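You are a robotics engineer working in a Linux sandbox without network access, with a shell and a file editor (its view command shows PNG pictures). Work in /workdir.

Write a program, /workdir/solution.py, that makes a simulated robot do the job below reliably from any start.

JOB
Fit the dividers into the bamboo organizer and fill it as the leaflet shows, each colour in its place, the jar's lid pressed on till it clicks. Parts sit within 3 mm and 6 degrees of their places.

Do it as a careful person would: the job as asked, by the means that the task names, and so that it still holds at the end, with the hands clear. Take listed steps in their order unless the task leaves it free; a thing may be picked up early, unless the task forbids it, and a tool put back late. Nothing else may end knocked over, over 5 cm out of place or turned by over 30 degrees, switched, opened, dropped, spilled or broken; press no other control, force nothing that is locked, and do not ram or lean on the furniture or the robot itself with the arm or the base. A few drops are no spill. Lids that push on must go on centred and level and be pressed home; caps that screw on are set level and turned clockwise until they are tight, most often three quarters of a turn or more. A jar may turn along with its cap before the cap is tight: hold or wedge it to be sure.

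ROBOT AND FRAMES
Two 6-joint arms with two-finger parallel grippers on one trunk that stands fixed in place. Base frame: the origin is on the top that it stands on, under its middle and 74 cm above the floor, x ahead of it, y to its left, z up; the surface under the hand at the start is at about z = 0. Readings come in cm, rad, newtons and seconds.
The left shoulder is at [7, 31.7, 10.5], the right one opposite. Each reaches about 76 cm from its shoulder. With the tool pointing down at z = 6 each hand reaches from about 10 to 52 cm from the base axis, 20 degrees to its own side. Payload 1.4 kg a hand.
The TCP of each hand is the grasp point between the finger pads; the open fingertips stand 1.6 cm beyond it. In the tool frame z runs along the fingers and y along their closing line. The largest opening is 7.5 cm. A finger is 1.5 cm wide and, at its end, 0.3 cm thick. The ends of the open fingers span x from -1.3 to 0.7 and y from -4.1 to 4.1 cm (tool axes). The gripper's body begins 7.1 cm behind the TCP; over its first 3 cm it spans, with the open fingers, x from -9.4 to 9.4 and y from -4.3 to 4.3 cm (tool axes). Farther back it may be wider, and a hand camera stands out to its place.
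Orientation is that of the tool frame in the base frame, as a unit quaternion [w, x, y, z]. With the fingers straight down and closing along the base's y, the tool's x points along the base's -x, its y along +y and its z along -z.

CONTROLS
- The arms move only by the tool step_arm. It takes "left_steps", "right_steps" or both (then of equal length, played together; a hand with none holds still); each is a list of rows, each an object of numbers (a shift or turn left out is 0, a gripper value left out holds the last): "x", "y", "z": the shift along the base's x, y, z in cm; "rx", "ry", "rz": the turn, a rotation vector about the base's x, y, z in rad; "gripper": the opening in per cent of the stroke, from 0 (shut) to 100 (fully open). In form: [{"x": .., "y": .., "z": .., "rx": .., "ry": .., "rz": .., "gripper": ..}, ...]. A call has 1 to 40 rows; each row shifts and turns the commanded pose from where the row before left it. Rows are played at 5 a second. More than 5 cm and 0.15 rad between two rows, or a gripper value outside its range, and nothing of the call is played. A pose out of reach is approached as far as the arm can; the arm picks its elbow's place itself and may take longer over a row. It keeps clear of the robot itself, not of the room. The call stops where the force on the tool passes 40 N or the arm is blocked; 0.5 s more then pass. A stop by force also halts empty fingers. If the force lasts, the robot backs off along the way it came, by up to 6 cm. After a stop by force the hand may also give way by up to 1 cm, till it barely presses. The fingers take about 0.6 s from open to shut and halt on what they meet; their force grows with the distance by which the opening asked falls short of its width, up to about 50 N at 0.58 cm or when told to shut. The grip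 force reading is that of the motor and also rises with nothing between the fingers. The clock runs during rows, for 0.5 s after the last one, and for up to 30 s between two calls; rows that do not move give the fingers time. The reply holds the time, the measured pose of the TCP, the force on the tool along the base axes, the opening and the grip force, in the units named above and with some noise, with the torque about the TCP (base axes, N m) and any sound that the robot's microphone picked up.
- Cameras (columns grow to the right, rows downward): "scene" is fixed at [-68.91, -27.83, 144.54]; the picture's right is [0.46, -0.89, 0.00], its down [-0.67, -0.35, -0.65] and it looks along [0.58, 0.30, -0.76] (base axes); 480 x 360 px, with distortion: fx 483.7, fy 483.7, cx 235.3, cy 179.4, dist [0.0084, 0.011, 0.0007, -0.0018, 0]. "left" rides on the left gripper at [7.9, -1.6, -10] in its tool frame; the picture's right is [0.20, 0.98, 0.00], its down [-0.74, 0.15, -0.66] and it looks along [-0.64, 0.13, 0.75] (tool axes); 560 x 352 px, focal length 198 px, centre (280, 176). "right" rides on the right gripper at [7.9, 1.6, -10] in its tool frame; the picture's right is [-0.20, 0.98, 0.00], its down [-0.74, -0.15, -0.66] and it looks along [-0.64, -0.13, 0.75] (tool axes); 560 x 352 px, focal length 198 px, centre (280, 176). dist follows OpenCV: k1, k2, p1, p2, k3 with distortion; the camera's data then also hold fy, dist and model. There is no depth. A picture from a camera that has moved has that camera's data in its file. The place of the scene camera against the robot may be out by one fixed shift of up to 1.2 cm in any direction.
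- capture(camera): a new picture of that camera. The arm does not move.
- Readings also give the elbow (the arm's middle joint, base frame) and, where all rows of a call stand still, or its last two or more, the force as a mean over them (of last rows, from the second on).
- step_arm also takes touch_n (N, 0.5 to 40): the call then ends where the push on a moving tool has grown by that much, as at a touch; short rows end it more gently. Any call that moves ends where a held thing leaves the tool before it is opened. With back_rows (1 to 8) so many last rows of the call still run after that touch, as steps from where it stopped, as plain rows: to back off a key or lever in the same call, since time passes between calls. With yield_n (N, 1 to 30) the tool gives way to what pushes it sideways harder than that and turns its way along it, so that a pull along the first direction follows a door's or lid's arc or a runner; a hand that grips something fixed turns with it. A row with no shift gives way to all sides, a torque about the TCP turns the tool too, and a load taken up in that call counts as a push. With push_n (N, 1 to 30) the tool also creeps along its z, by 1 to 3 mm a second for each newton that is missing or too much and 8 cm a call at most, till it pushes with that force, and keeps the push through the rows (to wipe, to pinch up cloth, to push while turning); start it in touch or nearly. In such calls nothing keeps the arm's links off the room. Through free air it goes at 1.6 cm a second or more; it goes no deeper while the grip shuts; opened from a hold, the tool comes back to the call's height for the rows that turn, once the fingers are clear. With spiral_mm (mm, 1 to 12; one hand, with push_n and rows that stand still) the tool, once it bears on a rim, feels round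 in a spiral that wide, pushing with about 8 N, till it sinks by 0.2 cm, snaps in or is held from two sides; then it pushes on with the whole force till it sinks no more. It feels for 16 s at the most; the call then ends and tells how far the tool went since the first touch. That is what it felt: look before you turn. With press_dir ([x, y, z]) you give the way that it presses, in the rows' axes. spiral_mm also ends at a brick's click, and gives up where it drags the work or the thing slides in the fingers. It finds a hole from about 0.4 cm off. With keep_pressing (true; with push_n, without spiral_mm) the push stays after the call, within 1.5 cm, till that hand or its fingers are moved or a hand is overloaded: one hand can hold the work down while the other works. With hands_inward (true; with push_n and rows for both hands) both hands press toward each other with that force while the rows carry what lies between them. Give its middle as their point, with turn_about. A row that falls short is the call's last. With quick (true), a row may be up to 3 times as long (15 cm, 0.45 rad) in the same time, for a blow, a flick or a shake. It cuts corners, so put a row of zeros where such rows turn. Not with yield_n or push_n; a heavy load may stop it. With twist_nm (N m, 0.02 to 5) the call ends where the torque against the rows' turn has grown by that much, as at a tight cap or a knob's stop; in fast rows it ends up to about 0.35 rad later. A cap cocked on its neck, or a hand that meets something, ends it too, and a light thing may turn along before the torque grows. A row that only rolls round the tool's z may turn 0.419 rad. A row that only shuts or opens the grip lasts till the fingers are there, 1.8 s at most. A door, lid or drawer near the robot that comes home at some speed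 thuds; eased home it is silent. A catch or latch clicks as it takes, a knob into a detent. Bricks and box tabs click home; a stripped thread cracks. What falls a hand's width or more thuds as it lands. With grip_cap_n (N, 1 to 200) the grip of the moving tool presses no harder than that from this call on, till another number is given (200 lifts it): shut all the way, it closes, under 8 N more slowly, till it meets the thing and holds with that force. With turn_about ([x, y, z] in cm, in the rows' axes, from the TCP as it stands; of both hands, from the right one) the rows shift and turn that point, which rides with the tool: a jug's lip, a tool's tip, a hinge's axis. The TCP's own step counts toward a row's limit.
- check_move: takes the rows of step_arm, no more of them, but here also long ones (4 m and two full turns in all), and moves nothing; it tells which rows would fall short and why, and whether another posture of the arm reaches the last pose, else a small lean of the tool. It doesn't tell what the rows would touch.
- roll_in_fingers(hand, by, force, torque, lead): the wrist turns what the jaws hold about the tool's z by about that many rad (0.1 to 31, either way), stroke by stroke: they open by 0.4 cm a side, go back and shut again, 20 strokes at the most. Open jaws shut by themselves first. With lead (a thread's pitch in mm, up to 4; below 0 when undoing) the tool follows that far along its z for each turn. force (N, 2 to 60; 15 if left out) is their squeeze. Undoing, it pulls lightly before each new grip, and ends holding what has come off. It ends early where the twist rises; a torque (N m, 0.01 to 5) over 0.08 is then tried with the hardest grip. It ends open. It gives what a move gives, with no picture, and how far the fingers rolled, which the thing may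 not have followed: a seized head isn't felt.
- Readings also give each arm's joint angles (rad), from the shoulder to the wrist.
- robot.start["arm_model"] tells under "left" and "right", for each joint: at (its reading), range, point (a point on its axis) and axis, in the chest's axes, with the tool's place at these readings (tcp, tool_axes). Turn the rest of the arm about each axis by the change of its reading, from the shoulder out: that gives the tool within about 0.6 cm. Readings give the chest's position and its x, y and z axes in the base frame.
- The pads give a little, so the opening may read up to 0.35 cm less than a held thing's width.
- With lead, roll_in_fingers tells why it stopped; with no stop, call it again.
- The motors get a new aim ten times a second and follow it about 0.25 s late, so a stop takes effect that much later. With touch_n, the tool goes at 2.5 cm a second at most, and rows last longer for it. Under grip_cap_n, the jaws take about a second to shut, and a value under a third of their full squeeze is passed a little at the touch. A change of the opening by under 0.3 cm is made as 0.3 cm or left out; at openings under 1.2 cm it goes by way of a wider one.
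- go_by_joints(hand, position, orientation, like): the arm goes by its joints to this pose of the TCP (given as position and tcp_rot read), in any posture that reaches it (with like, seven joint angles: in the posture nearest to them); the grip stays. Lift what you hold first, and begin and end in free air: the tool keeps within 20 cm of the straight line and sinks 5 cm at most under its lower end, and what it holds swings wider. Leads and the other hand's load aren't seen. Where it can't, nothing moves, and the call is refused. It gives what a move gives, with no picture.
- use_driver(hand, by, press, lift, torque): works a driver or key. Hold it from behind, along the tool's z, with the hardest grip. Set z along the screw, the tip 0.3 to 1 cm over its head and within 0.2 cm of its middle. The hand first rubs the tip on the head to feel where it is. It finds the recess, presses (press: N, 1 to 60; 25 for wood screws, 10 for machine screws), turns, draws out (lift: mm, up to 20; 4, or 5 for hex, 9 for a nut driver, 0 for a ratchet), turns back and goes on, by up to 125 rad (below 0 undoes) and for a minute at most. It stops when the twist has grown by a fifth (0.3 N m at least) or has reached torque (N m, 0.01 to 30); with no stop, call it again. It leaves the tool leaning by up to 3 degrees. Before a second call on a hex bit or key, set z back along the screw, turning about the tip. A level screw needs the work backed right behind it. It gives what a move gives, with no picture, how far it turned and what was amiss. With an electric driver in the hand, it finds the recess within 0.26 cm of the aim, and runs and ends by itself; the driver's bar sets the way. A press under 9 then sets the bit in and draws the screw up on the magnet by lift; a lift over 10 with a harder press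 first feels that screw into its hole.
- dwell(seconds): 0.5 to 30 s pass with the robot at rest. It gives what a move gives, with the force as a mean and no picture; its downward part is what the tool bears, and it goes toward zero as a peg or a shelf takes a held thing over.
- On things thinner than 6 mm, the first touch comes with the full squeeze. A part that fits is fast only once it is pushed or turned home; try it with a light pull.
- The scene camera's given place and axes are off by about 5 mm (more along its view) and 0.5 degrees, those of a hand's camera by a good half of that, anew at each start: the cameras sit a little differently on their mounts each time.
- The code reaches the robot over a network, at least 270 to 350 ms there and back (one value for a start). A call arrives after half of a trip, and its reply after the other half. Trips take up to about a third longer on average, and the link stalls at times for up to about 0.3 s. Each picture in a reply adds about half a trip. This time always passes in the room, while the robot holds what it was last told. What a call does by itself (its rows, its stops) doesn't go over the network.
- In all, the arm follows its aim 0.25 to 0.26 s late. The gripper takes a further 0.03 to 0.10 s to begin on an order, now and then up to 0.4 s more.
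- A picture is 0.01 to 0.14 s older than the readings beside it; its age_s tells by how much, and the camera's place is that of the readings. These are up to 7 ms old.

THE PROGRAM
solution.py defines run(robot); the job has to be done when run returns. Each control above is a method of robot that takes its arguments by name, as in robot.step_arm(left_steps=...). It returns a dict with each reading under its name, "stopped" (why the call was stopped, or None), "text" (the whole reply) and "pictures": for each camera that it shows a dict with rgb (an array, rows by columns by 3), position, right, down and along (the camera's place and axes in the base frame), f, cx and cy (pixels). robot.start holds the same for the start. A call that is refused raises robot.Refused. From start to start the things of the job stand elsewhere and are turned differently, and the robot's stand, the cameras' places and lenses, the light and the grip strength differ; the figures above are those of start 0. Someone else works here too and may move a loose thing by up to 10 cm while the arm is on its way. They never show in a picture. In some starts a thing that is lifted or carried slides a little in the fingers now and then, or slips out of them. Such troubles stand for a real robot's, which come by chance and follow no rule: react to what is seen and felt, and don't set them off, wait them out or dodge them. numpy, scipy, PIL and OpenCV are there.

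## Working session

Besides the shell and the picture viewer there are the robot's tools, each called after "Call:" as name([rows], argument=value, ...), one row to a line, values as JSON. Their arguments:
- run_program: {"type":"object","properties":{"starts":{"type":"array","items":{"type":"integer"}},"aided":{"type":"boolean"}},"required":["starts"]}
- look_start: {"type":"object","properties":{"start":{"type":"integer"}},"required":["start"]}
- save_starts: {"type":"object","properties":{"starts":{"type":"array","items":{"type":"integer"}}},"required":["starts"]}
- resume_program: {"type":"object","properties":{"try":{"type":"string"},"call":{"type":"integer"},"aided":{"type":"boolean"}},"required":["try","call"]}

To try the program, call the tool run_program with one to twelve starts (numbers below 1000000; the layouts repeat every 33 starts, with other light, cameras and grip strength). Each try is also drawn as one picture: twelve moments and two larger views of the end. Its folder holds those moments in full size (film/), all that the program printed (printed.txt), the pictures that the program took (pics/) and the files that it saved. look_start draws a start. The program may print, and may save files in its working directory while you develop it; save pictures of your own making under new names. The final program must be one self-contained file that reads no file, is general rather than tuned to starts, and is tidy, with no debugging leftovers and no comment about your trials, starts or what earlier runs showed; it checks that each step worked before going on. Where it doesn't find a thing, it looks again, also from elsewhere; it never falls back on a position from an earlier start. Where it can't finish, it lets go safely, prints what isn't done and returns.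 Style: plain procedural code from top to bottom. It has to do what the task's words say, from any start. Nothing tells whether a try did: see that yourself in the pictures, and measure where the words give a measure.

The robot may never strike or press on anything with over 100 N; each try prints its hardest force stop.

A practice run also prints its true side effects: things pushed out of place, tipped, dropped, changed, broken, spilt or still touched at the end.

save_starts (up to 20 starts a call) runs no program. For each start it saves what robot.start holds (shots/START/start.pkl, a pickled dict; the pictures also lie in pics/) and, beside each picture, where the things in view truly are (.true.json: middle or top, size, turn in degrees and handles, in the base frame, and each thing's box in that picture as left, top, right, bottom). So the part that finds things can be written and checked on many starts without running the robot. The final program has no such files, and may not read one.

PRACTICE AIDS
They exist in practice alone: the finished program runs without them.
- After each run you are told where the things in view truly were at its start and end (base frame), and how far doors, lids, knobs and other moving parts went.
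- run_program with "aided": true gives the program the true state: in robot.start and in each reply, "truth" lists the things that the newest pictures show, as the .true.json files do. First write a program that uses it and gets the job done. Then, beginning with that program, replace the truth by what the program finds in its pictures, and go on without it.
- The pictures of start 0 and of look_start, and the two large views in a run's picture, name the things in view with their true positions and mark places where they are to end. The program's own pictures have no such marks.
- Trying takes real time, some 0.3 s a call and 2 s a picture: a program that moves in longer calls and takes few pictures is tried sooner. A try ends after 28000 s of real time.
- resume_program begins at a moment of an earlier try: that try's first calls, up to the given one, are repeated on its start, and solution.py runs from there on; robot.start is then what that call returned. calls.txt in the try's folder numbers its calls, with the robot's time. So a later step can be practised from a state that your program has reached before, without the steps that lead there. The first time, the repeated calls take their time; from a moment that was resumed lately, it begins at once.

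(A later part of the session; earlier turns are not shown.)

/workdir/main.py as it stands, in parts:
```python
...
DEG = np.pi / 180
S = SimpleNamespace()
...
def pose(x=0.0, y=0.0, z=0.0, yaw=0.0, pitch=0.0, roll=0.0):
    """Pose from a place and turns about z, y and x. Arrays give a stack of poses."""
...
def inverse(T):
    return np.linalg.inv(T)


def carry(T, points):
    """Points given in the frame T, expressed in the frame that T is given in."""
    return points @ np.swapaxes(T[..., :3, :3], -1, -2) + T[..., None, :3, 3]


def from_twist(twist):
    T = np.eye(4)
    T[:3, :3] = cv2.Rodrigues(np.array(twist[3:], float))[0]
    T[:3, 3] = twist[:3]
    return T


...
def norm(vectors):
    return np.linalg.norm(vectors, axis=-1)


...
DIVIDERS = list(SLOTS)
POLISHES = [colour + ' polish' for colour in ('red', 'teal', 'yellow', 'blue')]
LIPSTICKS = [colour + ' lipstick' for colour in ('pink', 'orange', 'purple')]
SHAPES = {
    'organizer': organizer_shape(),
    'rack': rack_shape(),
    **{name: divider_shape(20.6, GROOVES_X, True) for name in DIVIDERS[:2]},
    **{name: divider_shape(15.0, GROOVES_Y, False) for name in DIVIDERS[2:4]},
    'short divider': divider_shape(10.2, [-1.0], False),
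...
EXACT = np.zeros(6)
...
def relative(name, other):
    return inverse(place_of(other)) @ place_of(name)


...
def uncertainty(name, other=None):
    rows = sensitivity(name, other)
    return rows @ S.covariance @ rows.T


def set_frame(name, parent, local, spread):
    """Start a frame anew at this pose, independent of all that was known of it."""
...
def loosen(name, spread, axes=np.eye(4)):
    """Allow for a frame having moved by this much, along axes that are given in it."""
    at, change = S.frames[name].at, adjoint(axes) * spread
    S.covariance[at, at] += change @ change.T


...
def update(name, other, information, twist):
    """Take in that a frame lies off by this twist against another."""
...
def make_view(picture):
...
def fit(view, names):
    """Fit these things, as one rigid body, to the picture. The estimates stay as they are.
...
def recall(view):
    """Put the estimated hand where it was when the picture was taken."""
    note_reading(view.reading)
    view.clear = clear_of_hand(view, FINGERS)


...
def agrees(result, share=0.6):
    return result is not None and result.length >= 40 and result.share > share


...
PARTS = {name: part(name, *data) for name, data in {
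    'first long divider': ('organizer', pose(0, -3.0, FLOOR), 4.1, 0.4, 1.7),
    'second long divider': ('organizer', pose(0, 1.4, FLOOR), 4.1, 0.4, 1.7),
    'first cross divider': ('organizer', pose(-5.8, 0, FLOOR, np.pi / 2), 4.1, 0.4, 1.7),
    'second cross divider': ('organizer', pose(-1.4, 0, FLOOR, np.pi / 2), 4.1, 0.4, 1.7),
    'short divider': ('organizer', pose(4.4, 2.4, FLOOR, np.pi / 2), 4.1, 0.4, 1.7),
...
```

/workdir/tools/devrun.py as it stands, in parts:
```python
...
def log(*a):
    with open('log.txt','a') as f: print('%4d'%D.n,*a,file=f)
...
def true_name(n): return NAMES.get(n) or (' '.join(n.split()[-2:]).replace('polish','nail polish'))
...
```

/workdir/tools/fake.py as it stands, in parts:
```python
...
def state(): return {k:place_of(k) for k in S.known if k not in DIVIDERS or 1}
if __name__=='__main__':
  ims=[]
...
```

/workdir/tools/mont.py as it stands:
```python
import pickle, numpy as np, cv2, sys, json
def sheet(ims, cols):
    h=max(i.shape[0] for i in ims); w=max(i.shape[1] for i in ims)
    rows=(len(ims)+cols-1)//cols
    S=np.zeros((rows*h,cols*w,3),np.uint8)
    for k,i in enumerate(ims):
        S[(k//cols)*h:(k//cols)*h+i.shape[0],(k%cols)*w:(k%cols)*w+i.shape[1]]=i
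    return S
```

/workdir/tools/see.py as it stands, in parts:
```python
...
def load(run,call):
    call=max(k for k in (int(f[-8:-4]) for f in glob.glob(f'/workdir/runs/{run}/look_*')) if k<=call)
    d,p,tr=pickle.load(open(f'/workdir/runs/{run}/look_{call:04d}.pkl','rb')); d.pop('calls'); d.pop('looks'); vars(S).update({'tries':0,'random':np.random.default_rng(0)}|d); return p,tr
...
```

```bash
cd /workdir && grep -v ' follow ' runs/030_start43/log.txt | sed -n '/^ *19[0-9] /,$p' | cut -c1-200 | head -80; cat runs/030_start43/printed.txt
```

```text
 190 lower second long divider [0.88 1.11 0.  ] [0.3 0.4 0.5]
 191 lower second long divider [0.36 0.51 0.  ] [-0.5  0.4  0.6]
 192 lower second long divider [-0.19 -0.01  0.  ] [-0.9 -0.1  1.5]
 197 SITS second long divider [ 0.01 -0.   -0.07  0.02 -0.03  0.14] 
 197 RESULT second long divider True
 197 SNAP second_long_divider
 198 grip first cross divider cost 4.5 [ 3.98 -0.    3.8 ] tilt 24
 205 weak first cross divider 0.24 len 150
 205 TROUBLE first cross divider the first cross divider is not where it was at ['pick_up', 'grasp', 'close_on']
 211 grip first cross divider cost 10.0 [ 3.98 -0.    3.8 ] tilt 24
 218 weak first cross divider 0.33 len 126
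 218 TROUBLE first cross divider the first cross divider is not where it was at ['pick_up', 'grasp', 'close_on']
 224 grip first cross divider cost 15.3 [ 3.98 -0.    3.8 ] tilt 24
 231 weak first cross divider 0.18 len 135
 231 TROUBLE first cross divider the first cross divider is not where it was at ['pick_up', 'grasp', 'close_on']
 237 grip first cross divider cost 20.4 [ 3.98 -0.    3.8 ] tilt 24
 244 weak first cross divider 0.21 len 141
 244 TROUBLE first cross divider the first cross divider is not where it was at ['pick_up', 'grasp', 'close_on']
 250 grip first cross divider cost 25.5 [ 3.98 -0.    3.8 ] tilt 24
 257 weak first cross divider 0.20 len 135
 257 TROUBLE first cross divider the first cross divider is not where it was at ['pick_up', 'grasp', 'close_on']
 263 grip first cross divider cost 30.6 [ 3.98 -0.    3.8 ] tilt 24
 270 weak first cross divider 0.24 len 138
 270 TROUBLE first cross divider the first cross divider is not where it was at ['pick_up', 'grasp', 'close_on']
 276 grip first cross divider cost 35.6 [ 3.98 -0.    3.8 ] tilt 24
 283 weak first cross divider 0.17 len 138
 283 TROUBLE first cross divider the first cross divider is not where it was at ['pick_up', 'grasp', 'close_on']
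 289 grip first cross divider cost 40.7 [ 3.98 -0.    3.8 ] tilt 24
 296 weak first cross divider 0.18 len 135
 296 TROUBLE first cross divider the first cross divider is not where it was at ['pick_up', 'grasp', 'close_on']
 302 grip first cross divider cost 45.7 [ 3.98 -0.    3.8 ] tilt 24
 309 weak first cross divider 0.22 len 138
 309 TROUBLE first cross divider the first cross divider is not where it was at ['pick_up', 'grasp', 'close_on']
 315 grip first cross divider cost 50.9 [ 3.98 -0.    3.8 ] tilt 24
 322 weak first cross divider 0.26 len 138
 322 TROUBLE first cross divider the first cross divider is not where it was at ['pick_up', 'grasp', 'close_on']
 326 SNAP end
 326 FINAL fir:19.25/0.0/0 sec:22.53/0.0/10 sho:28.28/0.0/0 red:17.11/-0.5/0 tea:24.52/-0.5/0 yel:25.65/-0.5/0 blu:15.26/-0.5/0 sta:35.95/-0.5/0 pin:39.04/-3.3/0 ora:22.69/-3.3/0 pur:28.98/-3.3/0 jar:
 326 time 344.5947802066803
Not done: first cross divider, second cross divider, short divider, red polish, teal polish, yellow polish, blue polish, stand, pink lipstick, orange lipstick, purple lipstick, jar, lid.
```

```bash
cd /workdir/tools && export OMP_NUM_THREADS=1 OPENBLAS_NUM_THREADS=1 && python3 see.py 030_start43 205 218 k=2 crop="(80,0,480,260)" raw=1 n=2 closely="first cross divider"; grep -n 'way\|handle\|closed' ../runs/030_start43/log.txt | head -20
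```

```text
205 seen ['organizer', 'rack'] lost {'first cross divider'}
218 seen ['organizer', 'rack'] lost {'first cross divider'}
6:  36 way organizer 271.15238967322836 r53 az-30 h24 -> r34 az-6 h-45
7:  36 handle organizer [37.   37.    0.93] [ 0.29 -7.7   3.85] tilt 16
8:  53 closed organizer 1.0 30.5
11:  57 way organizer 0.3088371291620362 r35 az-7 h-44 -> r34 az-5 h-44
12:  57 way rack 453.93087297175407 r72 az-13 h13 -> r57 az-13 h7
13:  57 handle rack [24.   25.    6.05] [4.76 5.1  4.19] tilt 56
14:  72 closed rack 3.21 8.7
16:  76 way rack 18.019749660215478 r59 az-14 h7 -> r58 az-14 h1
17:  76 handle rack [3.   3.   2.76] [ 0.49 -1.7   4.15] tilt 36
18:  91 closed rack 3.27 7.1
19:  95 way rack 0.0 r58 az-14 h2 -> r58 az-14 h2
24: 114 closed first long divider 0.32 50.1
44: 163 closed second long divider 0.3 50.1
```

View /workdir/v/a.png

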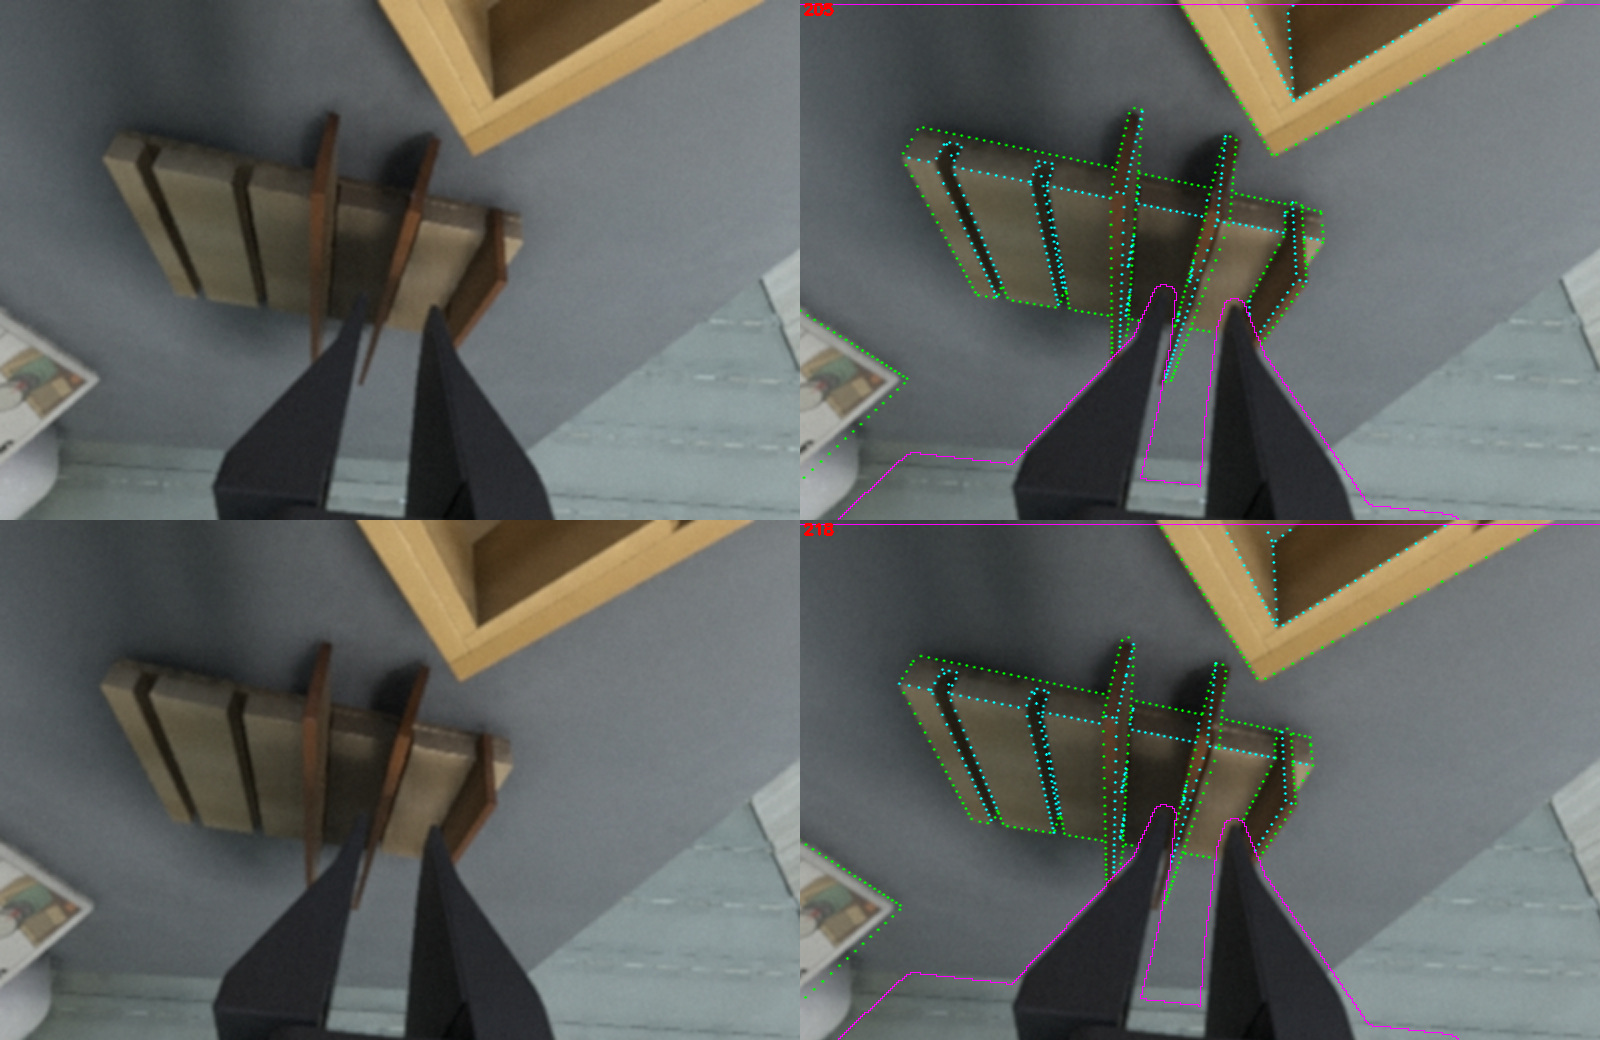

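```bash
cd /workdir && grep -v ' weak \| lower \| start \| press ' runs/030_start42/log.txt | cut -c1-170 | awk '$1<1010 || ($1>2150)' | head -150
```

```text
  27 flip [736.87 757.83]
  33 flip [683.76 519.63]
  36 RESULT survey []
  36 SNAP survey
  36 way organizer 275.1747690594386 r34 az-9 h49 -> r32 az-9 h-20
  36 handle organizer [25.   25.    0.41] [ 0.1 -7.7  3.9] tilt 0
  48 closed organizer 0.99 34.0
  52 TRUE moved bamboo organizer [39.3 23.9  2.3] -> [36.8 24.3  2.3] tilt 0
  52 way organizer 0.0 r32 az-9 h-18 -> r32 az-9 h-18
  52 way rack 463.3010055916701 r51 az13 h53 -> r48 az14 h35
  52 handle rack [7.  7.  2.4] [ 0.39 -1.7   4.1 ] tilt 25
  63 closed rack 3.25 10.0
  67 way rack 0.0 r48 az14 h37 -> r48 az14 h37
  70 flip [323.88 224.47]
  70 RESULT arranged None
  70 SNAP arranged
  71 grip first long divider cost 1.4 [ 0.38 -0.    3.8 ] tilt 24
  86 closed first long divider 0.33 50.9
  96 over first long divider [-0.18  0.04  5.11 -0.09  4.17 -0.29] None
 104 started first long divider [ 0.12 -0.    3.01  0.17  0.25  0.18] [1.13 1.04 0.12]
 115 SITS first long divider [-0.09 -0.01  0.03 -0.86  0.08 -0.14] 
 115 RESULT first long divider True
 115 SNAP first_long_divider
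 116 grip second long divider cost 4.9 [ 4.06 -0.    3.77] tilt 32
 132 closed second long divider 0.31 50.8
 146 over second long divider [-0.14  0.01  5.16  0.12  4.14  0.  ] None
 154 started second long divider [-0.07  0.03  2.99  0.19  0.64 -0.02] [ 1.22  0.99 -0.07]
 165 SITS second long divider [-0.11 -0.04  0.03 -0.8   0.02  0.11] 
 165 RESULT second long divider True
 165 SNAP second_long_divider
 166 grip first cross divider cost 2.2 [-0.31 -0.    3.8 ] tilt 16
 179 closed first cross divider 0.33 50.3
 193 over first cross divider [-0.12 -0.05  5.06 -0.26  5.22 -0.26] None
 201 started first cross divider [ 0.05 -0.    3.08 -0.06  0.87  0.19] [1.13 0.91 0.05]
 213 SITS first cross divider [-0.06  0.04  0.03  0.79 -0.02  0.12] 
 213 RESULT first cross divider True
 213 SNAP first_cross_divider
 214 grip second cross divider cost 2.5 [-0.22 -0.    3.8 ] tilt 24
 230 closed second cross divider 0.31 50.8
 243 over second cross divider [-0.2   0.12  5.17  0.3   5.5   0.08] None
 251 started second cross divider [-0.   -0.01  2.99  0.11  0.86  0.11] [ 1.23  1.   -0.  ]
 263 SITS second cross divider [-0.03 -0.01  0.03  0.24 -0.13  0.16] 
 263 RESULT second cross divider True
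 263 SNAP second_cross_divider
 264 grip short divider cost 2.0 [ 1.49 -0.    3.8 ] tilt 16
 275 closed short divider 0.31 50.8
 287 over short divider [-0.24 -0.03  5.14 -0.08  7.89 -0.09] None
 295 started short divider [ 0.12 -0.02  2.75 -0.41 -2.05  0.35] [1.17 1.53 0.12]
 307 SITS short divider [ 0.01 -0.04  0.04  0.47  0.28  0.34] 
 307 RESULT short divider True
 307 SNAP short_divider
 308 grip red polish cost 0.7 [ 0.25 -0.14  6.7 ] tilt 16
 320 closed red polish 1.66 26.4
 331 over red polish [ 0.02  0.07  4.37  0.19 -0.02 -0.  ] None
 354 SITS red polish [ 0.15 -0.   -0.04 -0.7   0.77 -0.  ] 
 354 RESULT red polish True
 354 SNAP red_polish
 355 grip teal polish cost 0.6 [-0.14 -0.25  6.7 ] tilt 16
 366 closed teal polish 1.66 30.2
 377 over teal polish [ 0.01 -0.03  4.33  0.23 -0.11 -0.  ] None
 402 SITS teal polish [ 0.11 -0.02  0.01  0.11  0.01  0.  ] 
 402 RESULT teal polish True
 402 SNAP teal_polish
 403 grip yellow polish cost 4.2 [ 0.25 -0.14  6.7 ] tilt 16
 416 closed yellow polish 1.65 26.2
 428 over yellow polish [-0.02  0.03  4.36 -0.    0.37  0.  ] None
 444 SITS yellow polish [-0.    0.08 -0.01  0.81  0.2  -0.  ] 
 444 RESULT yellow polish True
 444 SNAP yellow_polish
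 445 grip blue polish cost 0.5 [ 0.14 -0.25  6.7 ] tilt 16
 456 closed blue polish 1.66 30.0
 468 over blue polish [-0.03 -0.02  4.42 -0.14  0.24 -0.  ] None
 483 SITS blue polish [ 0.02  0.06  0.09  0.26 -0.06  0.  ] 
 483 RESULT blue polish True
 483 SNAP blue_polish
 484 grip stand cost 3.3 [-0.29  0.    5.9 ] tilt 16
 496 closed stand 3.56 28.1
 508 over stand [ 0.01  0.    4.4  -0.14  0.04 -0.03] None
 527 SITS stand [ 0.1   0.06  0.09  0.05  0.12 -0.01] 
 527 RESULT stand True
 527 SNAP stand
 528 grip pink lipstick cost 0.4 [-0.29  0.    6.1 ] tilt 16
 539 closed pink lipstick 1.89 29.8
 552 over pink lipstick [ 0.1   0.02  2.79 -0.02 -0.38 -0.  ] None
 567 SITS pink lipstick [-0.05 -0.02 -0.12 -0.46  1.14 -0.  ] 
 567 RESULT pink lipstick True
 567 SNAP pink_lipstick
 568 grip orange lipstick cost 0.6 [-0.29  0.    6.1 ] tilt 16
 580 closed orange lipstick 1.89 30.4
 591 over orange lipstick [ 0.04  0.03  2.82  0.3  -0.46 -0.  ] None
 606 SITS orange lipstick [ 0.    0.15 -0.12 -0.02  1.    0.  ] 
 606 RESULT orange lipstick True
 606 SNAP orange_lipstick
 607 grip purple lipstick cost 0.7 [-0.25 -0.14  6.1 ] tilt 16
 620 closed purple lipstick 1.89 30.5
 634 over purple lipstick [ 0.03 -0.02  2.92  0.02  0.1  -0.  ] None
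 647 SITS purple lipstick [-0.08  0.01 -0.14 -0.08  0.23 -0.  ] 
 647 RESULT purple lipstick True
 647 SNAP purple_lipstick
 648 grip jar cost 1.7 [0.14 0.25 6.11] tilt 16
 659 closed jar 4.85 30.7
 672 over jar [-0.06 -0.04  4.45 -0.09  0.28  0.  ] None
 705 SITS jar [ 0.08  0.05  0.03 -0.19 -0.23 -0.  ] 
 705 RESULT jar True
 705 SNAP jar
 706 grip lid cost 8.1 [-0.27  0.27  1.85] tilt 24
 718 closed lid 5.08 29.5
 731 over lid [-0.07 -0.    1.1  -0.12  0.48 -0.  ] None
 742 SOUND snap
 746 SITS lid [-0.06  0.06  0.03 -0.27  0.2  -0.  ] 
 746 RESULT lid True
 746 SNAP lid
 752 SITS first long divider [-0.05  0.02  0.13 -1.13 -0.5   0.15] 
 752 SITS second long divider [-0.08 -0.04  0.04 -0.84 -0.27  0.24] 
 752 SITS first cross divider [-0.08  0.03  0.08  0.87  0.38  0.22] 
 752 SITS second cross divider [-0.02 -0.02  0.14  0.41  0.55  0.3 ] 
 752 SITS short divider [-0.02  0.01  0.33  1.08  2.59  0.37] 
 758 SITS red polish [ 0.14 -0.01 -0.05 -0.75  0.72 -0.  ] 
 758 SITS teal polish [ 0.1  -0.03  0.04 -0.28  0.23  0.  ] 
 758 SITS yellow polish [ 0.01  0.07  0.03  0.5   0.56 -0.  ] 
 758 SITS blue polish [ 0.02  0.06  0.15  0.06  0.42 -0.  ] 
 758 SITS stand [ 0.14  0.1   0.14  0.02  0.47 -0.26] 
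 758 SITS pink lipstick [-0.07 -0.04 -0.13 -0.55  0.79 -0.  ] 
 758 SITS orange lipstick [ 0.04  0.15 -0.15  0.42  0.1  -0.  ] 
 758 SITS purple lipstick [-0.01  0.02 -0.12  0.01 -0.12 -0.  ] 
 758 SITS jar [-0.14  0.22  0.01 -0.09 -0.25  0.  ] 
 762 SITS lid [-0.12  0.07 -0.02 -0.41  0.14 -0.  ] 
 762 SITS first long divider [-0.05  0.02  0.14 -1.13 -0.51  0.15] 
 762 SITS second long divider [-0.08 -0.04  0.04 -0.84 -0.28  0.25] 
 762 SITS first cross divider [-0.08  0.03  0.08  0.87  0.37  0.22] 
 762 SITS second cross divider [-0.02 -0.02  0.14  0.41  0.52  0.29] 
 762 SITS short divider [-0.02  0.02  0.33  1.21  2.35  0.32] 
 762 SITS red polish [ 0.14 -0.01 -0.05 -0.75  0.72 -0.  ] 
 762 SITS teal polish [ 0.1  -0.03  0.04 -0.28  0.23  0.  ] 
 762 SITS yellow polish [ 0.01  0.07  0.03  0.51  0.56 -0.  ] 
 762 SITS blue polish [ 0.02  0.06  0.15  0.07  0.42 -0.  ] 
 762 SITS stand [ 0.14  0.1   0.14  0.02  0.47 -0.26] 
 762 SITS pink lipstick [-0.07 -0.04 -0.13 -0.55  0.79 -0.  ] 
 762 SITS orange lipstick [ 0.04  0.15 -0.15  0.42  0.1  -0.  ] 
 762 SITS purple lipstick [-0.01  0.02 -0.12  0.   -0.12 -0.  ] 
 762 SITS jar [-0.18  0.22  0.02 -0.08  0.06  0.  ] 
 762 SITS lid [-0.12  0.07 -0.02 -0.41  0.14 -0.  ] 
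 762 way organizer 0.0 r31 az-9 h-18 -> r31 az-9 h-18
 763 grip short divider cost 7.2 [-3.64 -0.    3.56] tilt 30
 773 closed short divider 0.33 51.5
 816 way organizer 0.0 r31 az-9 h-18 -> r31 az-9 h-18
 817 grip short divider cost 1.8 [ 0.33 -0.    3.62] tilt 20
 831 closed short divider 0.33 50.7
 873 way organizer 0.0 r31 az-9 h-18 -> r31 az-9 h-18
 874 grip short divider cost 2.1 [-0.92 -0.    3.56] tilt 30
```

```bash
cd /workdir/tools && cat > acc.py <<'EOF'
"""acc.py RUN... : true against estimated offsets of the loose parts, when placed and at the end"""
import sys,glob,re,pickle
from devrun import *
def org(tr):
    o=[t for t in tr if t['name']=='bamboo organizer']
    if not o: return None
    O=pose(*o[0]['centre'][:2],0,o[0]['yaw']*DEG)
    A=[[0,0]];B=[o[0]['centre'][:2]]
    for n in DIVIDERS:
        c=(O@PARTS[n].place)[:2,3]; ts=[t for t in tr if t['name']==true_name(n) and norm(np.array(t['centre'][:2])-c)<0.4]
    return O
def offs(tr,n):
    O=org(tr)
    if O is None: return None
    p=PARTS[n]; P=p.place if p.home=='organizer' else PARTS[p.home].place@p.place
    ts=[t for t in tr if t['name']==true_name(n)]
    if not ts: return None
    return (inverse(O@P)@np.r_[ts[0]['centre'],1])[:2]
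def est(n):
    p=PARTS[n]; P=p.place if p.home=='organizer' else PARTS[p.home].place@p.place
    return carry(inverse(P)@relative(n,'organizer'),SHAPES[n].middle)[0,:2]
if __name__=='__main__':
  for run in sys.argv[1:]:
    for d in sorted(glob.glob(f'/workdir/runs/{run}*')):
        txt=open(d+'/log.txt').read(); calls=np.array(sorted(int(f[-8:-4]) for f in glob.glob(d+'/look_*')))
        print('==',d[-13:])
        def at(c):
            c=calls[calls<=c].max(); s,p,tr=pickle.load(open(d+'/look_%04d.pkl'%c,'rb')); vars(S).update(s); return tr
        lid=re.findall(r'(\d+) RESULT lid',txt); 
        for n in POLISHES+['stand','jar']:
            m=re.findall(r'(\d+) RESULT '+n+' True',txt)
            if not m: continue
            c=int(m[0]); tr=at(c); a=offs(tr,n)
            vars(S).update(pickle.load(open(d+'/snap_%s.pkl'%n.replace(' ','_'),'rb'))); e=est(n)
            tr=at(int(lid[0])+8 if lid else 99999); b=offs(tr,n); f=est(n)
            print('%-14s placed true'%n,a,'est',e,'| end true',b,'est',f)
EOF
export OMP_NUM_THREADS=1; python3 acc.py 030 027
```

```text
== s/030_start36
red polish     placed true [0.04 0.29] est [0.05 0.07] | end true [0.04 0.29] est [0.08 0.11]
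teal polish    placed true [0.07 0.25] est [-0.02  0.07] | end true [0.07 0.25] est [0.03 0.15]
yellow polish  placed true [0.13 0.19] est [0.09 0.01] | end true [0.13 0.19] est [0.09 0.01]
blue polish    placed true [0.03 0.09] est [0.17 0.15] | end true [0.03 0.09] est [0.16 0.14]
stand          placed true [-0.06  0.19] est [0.08 0.1 ] | end true [0.08 0.24] est [0.05 0.16]
jar            placed true [ 0.17 -0.03] est [ 0.17 -0.01] | end true [ 0.17 -0.03] est [ 0.21 -0.01]
== s/030_start38
red polish     placed true [0.3 0.4] est [0.07 0.11] | end true [0.3 0.3] est [0.14 0.19]
teal polish    placed true [0.1 0.2] est [-0.07  0.02] | end true [0.1 0.1] est [-0.01  0.1 ]
yellow polish  placed true [0.1 0.2] est [0.09 0.15] | end true [0.1 0.1] est [0.09 0.15]
blue polish    placed true [ 0.1 -0. ] est [0.1  0.04] | end true [ 0.1 -0.1] est [ 0.05 -0.03]
stand          placed true [0.1 0.2] est [0.04 0.1 ] | end true [0.  0.2] est [0.01 0.14]
jar            placed true [-0.1  0.2] est [-0.07  0.22] | end true [-0.1  0.3] est [-0.06  0.24]
== s/030_start42
red polish     placed true [ 0.21 -0.  ] est [0.2  0.05] | end true [ 0.21 -0.  ] est [0.2  0.05]
teal polish    placed true [ 0.11 -0.06] est [ 0.11 -0.03] | end true [ 0.11 -0.06] est [ 0.14 -0.01]
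yellow polish  placed true [ 0.   -0.02] est [0.01 0.02] | end true [ 0.   -0.02] est [0.03 0.03]
blue polish    placed true [-0.02 -0.03] est [0.02 0.04] | end true [-0.02 -0.03] est [0.04 0.05]
stand          placed true [0.02 0.05] est [0.11 0.06] | end true [0.25 0.05] est [0.16 0.1 ]
jar            placed true [-0.04  0.08] est [0.06 0.06] | end true [-0.36  0.26] est [-0.15  0.22]
== s/030_start43
== s/030_start47
red polish     placed true [0.4  0.34] est [0.05 0.1 ] | end true [0.31 0.38] est [0.13 0.2 ]
teal polish    placed true [0.07 0.02] est [0.   0.05] | end true [0.07 0.02] est [0.04 0.12]
yellow polish  placed true [0.18 0.05] est [0.1  0.05] | end true [0.09 0.1 ] est [0.11 0.06]
blue polish    placed true [0.25 0.1 ] est [0.15 0.1 ] | end true [0.16 0.14] est [0.16 0.11]
stand          placed true [-0.01  0.06] est [ 0.04 -0.  ] | end true [0.12 0.1 ] est [0.08 0.03]
jar            placed true [-0.01  0.05] est [0.08 0.05] | end true [0.12 0.1 ] est [0.04 0.04]
== s/030_start63
red polish     placed true [ 0.09 -0.04] est [ 0.09 -0.02] | end true [ 0.18 -0.01] est [ 0.09 -0.02]
teal polish    placed true [0.03 0.13] est [-0.    0.11] | end true [0.03 0.13] est [-0.    0.11]
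yellow polish  placed true [0.07 0.05] est [0.02 0.02] | end true [0.07 0.05] est [0.   0.02]
blue polish    placed true [0.07 0.03] est [0.01 0.07] | end true [0.07 0.03] est [-0.04  0.04]
stand          placed true [0.06 0.19] est [0.07 0.09] | end true [0.25 0.24] est [0.09 0.09]
jar            placed true [0.12 0.06] est [ 0.16 -0.02] | end true [0.19 0.19] est [ 0.19 -0.02]
== s/027_start34
red polish     placed true [ 0.07 -0.03] est [-0.02 -0.03] | end true [ 0.07 -0.03] est [-0.04 -0.03]
teal polish    placed true [ 0.13 -0.03] est [0.09 0.03] | end true [ 0.13 -0.03] est [0.1  0.03]
yellow polish  placed true [0.07 0.04] est [-0.08  0.04] | end true [0.07 0.04] est [-0.07  0.05]
blue polish    placed true [0.22 0.09] est [0.18 0.03] | end true [0.22 0.09] est [0.2  0.04]
stand          placed true [ 0.04 -0.13] est [ 0.11 -0.01] | end true [ 0.26 -0.1 ] est [ 0.09 -0.05]
jar            placed true [ 0.25 -0.03] est [0.1  0.07] | end true [ 0.3  -0.12] est [0.17 0.06]
== s/027_start45
red polish     placed true [ 0.11 -0.01] est [ 0.09 -0.05] | end true [ 0.16 -0.06] est [ 0.07 -0.07]
teal polish    placed true [ 0.2  -0.08] est [ 0.05 -0.07] | end true [ 0.26 -0.05] est [ 0.05 -0.07]
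yellow polish  placed true [-0.04 -0.21] est [ 0.05 -0.24] | end true [ 0.04 -0.22] est [ 0.05 -0.24]
blue polish    placed true [0.05 0.04] est [ 0.03 -0.02] | end true [0.15 0.01] est [ 0.04 -0.02]
stand          placed true [ 0.17 -0.01] est [0.17 0.02] | end true [ 0.21 -0.1 ] est [0.2  0.01]
jar            placed true [ 0.21 -0.23] est [ 0.16 -0.16] | end true [ 0.24 -0.33] est [ 0.18 -0.16]
== s/027_start56
red polish     placed true [0.03 0.  ] est [ 0.03 -0.02] | end true [0.03 0.  ] est [ 0.03 -0.02]
teal polish    placed true [0.13 0.01] est [ 0.11 -0.05] | end true [0.13 0.01] est [ 0.11 -0.05]
yellow polish  placed true [-0.31 -0.14] est [-0.19 -0.18] | end true [-0.31 -0.14] est [-0.2  -0.17]
blue polish    placed true [-0.01  0.16] est [0.13 0.08] | end true [0.02 0.07] est [0.14 0.09]
stand          placed true [ 0.17 -0.01] est [ 0.13 -0.03] | end true [ 0.17 -0.01] est [ 0.16 -0.05]
jar            placed true [0.   0.01] est [ 0.06 -0.09] | end true [ 0.04 -0.08] est [ 0.1  -0.12]
== s/027_start86
red polish     placed true [0.03 0.13] est [-0.01  0.08] | end true [ 0.03 -0.05] est [-0.01  0.08]
teal polish    placed true [0.06 0.03] est [ 0.05 -0.02] | end true [ 0.06 -0.08] est [ 0.05 -0.02]
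yellow polish  placed true [ 0.22 -0.02] est [ 0.14 -0.12] | end true [ 0.2  -0.29] est [ 0.14 -0.12]
blue polish    placed true [0.07 0.01] est [ 0.06 -0.02] | end true [-0.  -0.1] est [ 0.09 -0.01]
stand          placed true [ 0.12 -0.1 ] est [ 0.07 -0.06] | end true [ 0.21 -0.05] est [ 0.12 -0.03]
jar            placed true [ 0.11 -0.01] est [ 0.08 -0.  ] | end true [ 0.15 -0.1 ] est [ 0.18 -0.01]
== s/027_start91
red polish     placed true [0.12 0.22] est [0.13 0.05] | end true [0.12 0.22] est [0.13 0.05]
teal polish    placed true [-0.25  0.09] est [-0.11 -0.03] | end true [-0.25  0.09] est [-0.15 -0.  ]
yellow polish  placed true [0.1  0.11] est [ 0.05 -0.03] | end true [0.1  0.11] est [ 0.03 -0.04]
blue polish    placed true [0.13 0.09] est [ 0.06 -0.02] | end true [0.13 0.09] est [ 0.06 -0.02]
stand          placed true [-0.02 -0.06] est [ 0.05 -0.03] | end true [ 0.21 -0.05] est [ 0.06 -0.07]
jar            placed true [ 0.11 -0.01] est [ 0.08 -0.06] | end true [ 0.2  -0.19] est [ 0.11 -0.08]
== s/027_start94
red polish     placed true [-0.01 -0.04] est [ 0.01 -0.09] | end true [-0.01 -0.04] est [ 0.01 -0.09]
teal polish    placed true [ 0.28 -0.09] est [ 0.18 -0.1 ] | end true [ 0.28 -0.09] est [ 0.18 -0.1 ]
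yellow polish  placed true [ 0.08 -0.06] est [ 0.2 -0. ] | end true [ 0.08 -0.06] est [ 0.17 -0.01]
blue polish    placed true [ 0.01 -0.06] est [ 0.   -0.05] | end true [ 0.06 -0.15] est [ 0.   -0.05]
stand          placed true [-0.02 -0.12] est [0.08 0.03] | end true [ 0.2  -0.12] est [ 0.09 -0.02]
jar            placed true [ 0.08 -0.13] est [ 0.1  -0.08] | end true [ 0.12 -0.22] est [ 0.11 -0.08]
```

```bash
cd /workdir/tools && nproc && free -g | head -2 && cat lab.py && cat > bias.py <<'EOF'
"""bias.py RUN... : single-picture errors of seated parts"""
import sys,glob,re,pickle
from acc import *
out=[]
LOOSE=POLISHES+['stand','jar']
for run in sys.argv[1:]:
  for d in sorted(glob.glob(f'/workdir/runs/{run}*')):
    txt=open(d+'/log.txt').read(); calls=sorted(int(f[-8:-4]) for f in glob.glob(d+'/look_*'))
    m=re.findall(r'(\d+) SITS red',txt); lid=re.findall(r'(\d+) RESULT lid',txt)
    if not m or not lid: continue
    for c in calls:
        if c<int(m[0])-3 or c>int(lid[0])+16: continue
        s,p,tr=pickle.load(open(d+'/look_%04d.pkl'%c,'rb')); vars(S).update(s)
        if not tr or org(tr) is None: continue
        view=make_view(p); recall(view)
        if norm(relative('organizer','camera')[:3,3])>32: continue
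        placed=[n for n in LOOSE if S.frames[n].parent=='organizer' and offs(tr,n) is not None]
        for n in placed: set_frame(n,'organizer',PARTS[n].place@pose(*offs(tr,n)),EXACT)
        for n in DIVIDERS: set_frame(n,'organizer',PARTS[n].place,EXACT)
        for n in LIPSTICKS+['lid']:
            if S.frames[n].parent==PARTS[n].home: set_frame(n,PARTS[n].home,PARTS[n].place,EXACT)
        loosen('organizer',np.repeat([0.3,0.01],3))
        for _ in range(2):
            r=fit(view,['organizer']+DIVIDERS)
            if not agrees(r): break
            S.frames['organizer'].local=S.frames['organizer'].local@from_twist(np.linalg.solve(r.information+inverse(uncertainty('organizer','camera')),r.information@r.twist))
        else:
            S.covariance[:]=0; eye=relative('camera','organizer')[:3,3]
            for n in placed:
                loosen(n,[0.2,0.2,0.001,1e-4,1e-4,0.01*(n=='stand')+1e-4]); q=fit(view,[n])
                if agrees(q,0.5):
                    C=inverse(q.information+inverse(uncertainty(n,'camera')+1e-10*np.eye(6))); e=C@q.information@q.twist
                    out.append(dict(run=d[-11:],call=c,name=n,e=e[:2],C=C[:2,:2],eye=eye-PARTS[n].place[:3,3],share=q.share,length=q.length,olen=r.length,oshare=r.share,held=S.held,lid=S.frames['lid'].parent=='jar',oinfo=r.information))
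                S.covariance[:]=0
pickle.dump(out,open('/tmp/bias.pkl','wb')); print(len(out))
EOF
export OMP_NUM_THREADS=1; time python3 bias.py 030 027
```

```text
2
               total        used        free      shared  buff/cache   available
Mem:               3           0           2           0           1           3
import sys,pickle,copy,time; sys.path.insert(0,'/workdir'); sys.path.insert(0,'/workdir/tools')
import main as M
from main import *
from mont import sheet
np.set_printoptions(precision=2,suppress=True,linewidth=170)
def truth_things(tr):
    """name -> pose from a truth list"""
    out={}; ds=[]
    for t in tr:
        n=t['name']; c=t['centre'] if 'centre' in t else None
        if c is None: continue
        T=pose(c[0],c[1],t['foot_top_z'][0],t['yaw']*DEG)
        if 'divider' in n: ds.append((n,T)); continue
        n={'bamboo organizer':'organizer','lipstick stand':'stand','cotton swab jar':'jar','jar lid':'lid'}.get(n,n.replace('nail ',''))
        if n in SHAPES and n!='leaflet': out[n]=T
    if len(ds)==5:
        c=np.mean([T[:3,3] for n,T in ds],0); R=pose(c[0],c[1],0,yaw_of(ds[0][1])); out['rack']=R
        for n,T in ds:
            y=(inverse(R)@T)[1,3]; out[min(SLOTS,key=lambda k:abs(SLOTS[k]-y))]=T
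    return out
def load7(n):
    L=pickle.load(open(f'/workdir/runs/007_start{n}/log.pkl','rb')); T={}
    for l in [L[0]['start']]+L[1:]:
        for k,v in truth_things(l['truth']).items(): T.setdefault(k,v)
    return L[0]['start'],L[1:-1],T
def overlay(view,names=None,k=2,crop=None,mask=True):
    im=cv2.resize(view.rgb[...,::-1].astype(np.uint8),None,fx=k,fy=k,interpolation=cv2.INTER_CUBIC)
    for n in names or S.known:
        e=visible_edges(view,[n])
        for p,a,b in zip(e.pixels,e.inner,e.outer):
            q=((p+0.5)*k-0.5); cv2.circle(im,(int(q[0]*16),int(q[1]*16)),12,(0,255,0) if a!=b else (255,255,0),-1,cv2.LINE_AA,4)
    if mask:
        c=cv2.resize(view.clear,None,fx=k,fy=k,interpolation=cv2.INTER_NEAREST); im[cv2.morphologyEx(c,cv2.MORPH_GRADIENT,np.ones((2,2)))>0]=(255,0,255)
    if crop: im=im[crop[1]*k:crop[3]*k,crop[0]*k:crop[2]*k]
    return im
def table_colour0(L):
    px=np.vstack([l['pic']['rgb'][:130:4,::4].reshape(-1,3) for l in L]).astype(float)
    c=np.median(px,0)
    for tol in (0.3,0.15,0.08,0.05):
        f=np.log((px+6)/(c+6)); m=(np.abs(f[:,0]-f[:,1])<tol)&(np.abs(f[:,2]-f[:,1])<tol)&(np.abs(f[:,1])<0.5)
        c=np.median(px[m],0)
    return c
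def setview(l):
    note_reply(l['r']); v=make_view(l['pic']); v.clear=clear_of_hand(v,FINGERS); note_reading(v.reading); return v
PAL=np.array([(90,90,90),(255,255,255),(0,0,0),(230,180,90),(250,240,190),(120,50,20),(255,0,0),(0,200,200),(255,255,0),(0,0,255),(255,130,200),(255,120,0),(150,0,200),(0,220,0)],float)[:,::-1]
def classes(v): return np.einsum('cyx,ck->yxk',v.likely/(v.likely.sum(0)+0.5),PAL).astype(np.uint8)
def debug_fit(v,names):
    ims=[]; orig=M.edge_peaks
    def eo(view,e,reach):
        o,c=orig(view,e,reach); im=view.rgb[...,::-1].astype(np.uint8).copy()
        for p,n,a,b in zip(e.pixels,e.normals,o[0],c[0]):
            if b>0.02: cv2.line(im,tuple((p*16).astype(int)),tuple(((p+n*a)*16).astype(int)),(0,int(255*min(1,2*b)),int(255*(1-min(1,2*b)))),1,cv2.LINE_AA,4)
            cv2.circle(im,tuple(p.round().astype(int)),0,(255,0,0),-1)
        cv2.putText(im,str(reach),(5,20),0,0.6,(0,0,255),2); ims.append(im[:260]); return o,c
    M.edge_peaks=eo; r=fit(v,names); M.edge_peaks=orig
    cv2.imwrite('/workdir/v/a.png',sheet([classes(v)[:260]]+ims,3)); return r
LEAF={0:(55.8,7.7,-35),1:(56.7,5.4,-31),2:(48.6,-13.9,-104),3:(54.7,-13.3,-93),4:(57.4,-11.3,-98),5:(55,-20,-84),6:(57.4,6.9,-52),7:(46.5,3.1,-53),8:(57.8,-15.4,-81),9:(61.6,18.8,-61),10:(61.6,-6.5,-95),11:(59.1,19.6,-42),12:(46.8,12.6,-40),13:(46.2,3.9,-41),14:(44.7,-10.2,-97),15:(44.9,4.8,-50),16:(54.2,-12.6,-103),17:(63,18.8,-52),18:(62.1,18.3,-40),19:(52.2,-15.1,-80),20:(51.4,9.2,-43),21:(60.1,23.5,-44),22:(45,-19,-69),23:(56.5,7.9,-59),24:(58.2,9.8,-27),25:(60.5,9.8,-63),26:(52.6,12.1,-33),27:(56.8,9,-55),28:(48.9,10.6,-45),29:(58.2,19.1,-34),30:(53.6,10.9,-49),31:(50.7,5.9,-53),32:(58.7,12.5,-49)}
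def layout(n):
    import glob,json
    tr=[]
    for f in sorted(glob.glob(f'/workdir/shots/{n}/pics/*.true.json'),key=lambda f:'scene' not in f):
        j=json.load(open(f)); j=j if isinstance(j,list) else j.get('things',j)
        for t in j:
            if not any(t['name']==u['name'] and t.get('centre')==u.get('centre') for u in tr): tr.append(t)
    T=truth_things(tr); x,y,a=LEAF[n]; T['leaflet']=pose(x,y,0,a*DEG)
    return pickle.load(open(f'/workdir/shots/{n}/start.pkl','rb')),T
def topview(T,k=3.4,extra=(),label=''):
    im=np.full((int(105*k),int(110*k),3),70,np.uint8); P=lambda p:np.stack([(65-p[...,1])*k,(92-p[...,0])*k],-1)
    for r in (45,55,65): cv2.circle(im,tuple(P(ARM_BASE).astype(int)),int(r*k),(100,100,100),1)
    cv2.circle(im,tuple(P(ARM_BASE).astype(int)),int(5*k),(0,0,0),-1); cv2.circle(im,tuple(P(np.zeros(2)).astype(int)),int(6*k),(0,0,0),-1)
    for n,X in T.items():
        m=SHAPES[n]; cv2.fillConvexPoly(im,cv2.convexHull(P(carry(X,m.corners)).astype(np.int32)),tuple(PAL[m.colours[-1]]) if n!='leaflet' else (160,160,160))
    for n in ('organizer','rack'):
        if n in T: q=P(carry(T[n],np.array([[0,0,0],[-9.,0,0]]))).astype(int); cv2.arrowedLine(im,tuple(q[0]),tuple(q[1]),(0,0,255),1,tipLength=.3)
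    for pts,c in extra: cv2.polylines(im,[P(np.array(pts)).astype(np.int32)],True,c,1)
    cv2.putText(im,label,(4,18),0,.6,(255,255,255),2); return im
1719
real	4m4.668s
user	4m3.506s
sys	0m0.804s
```

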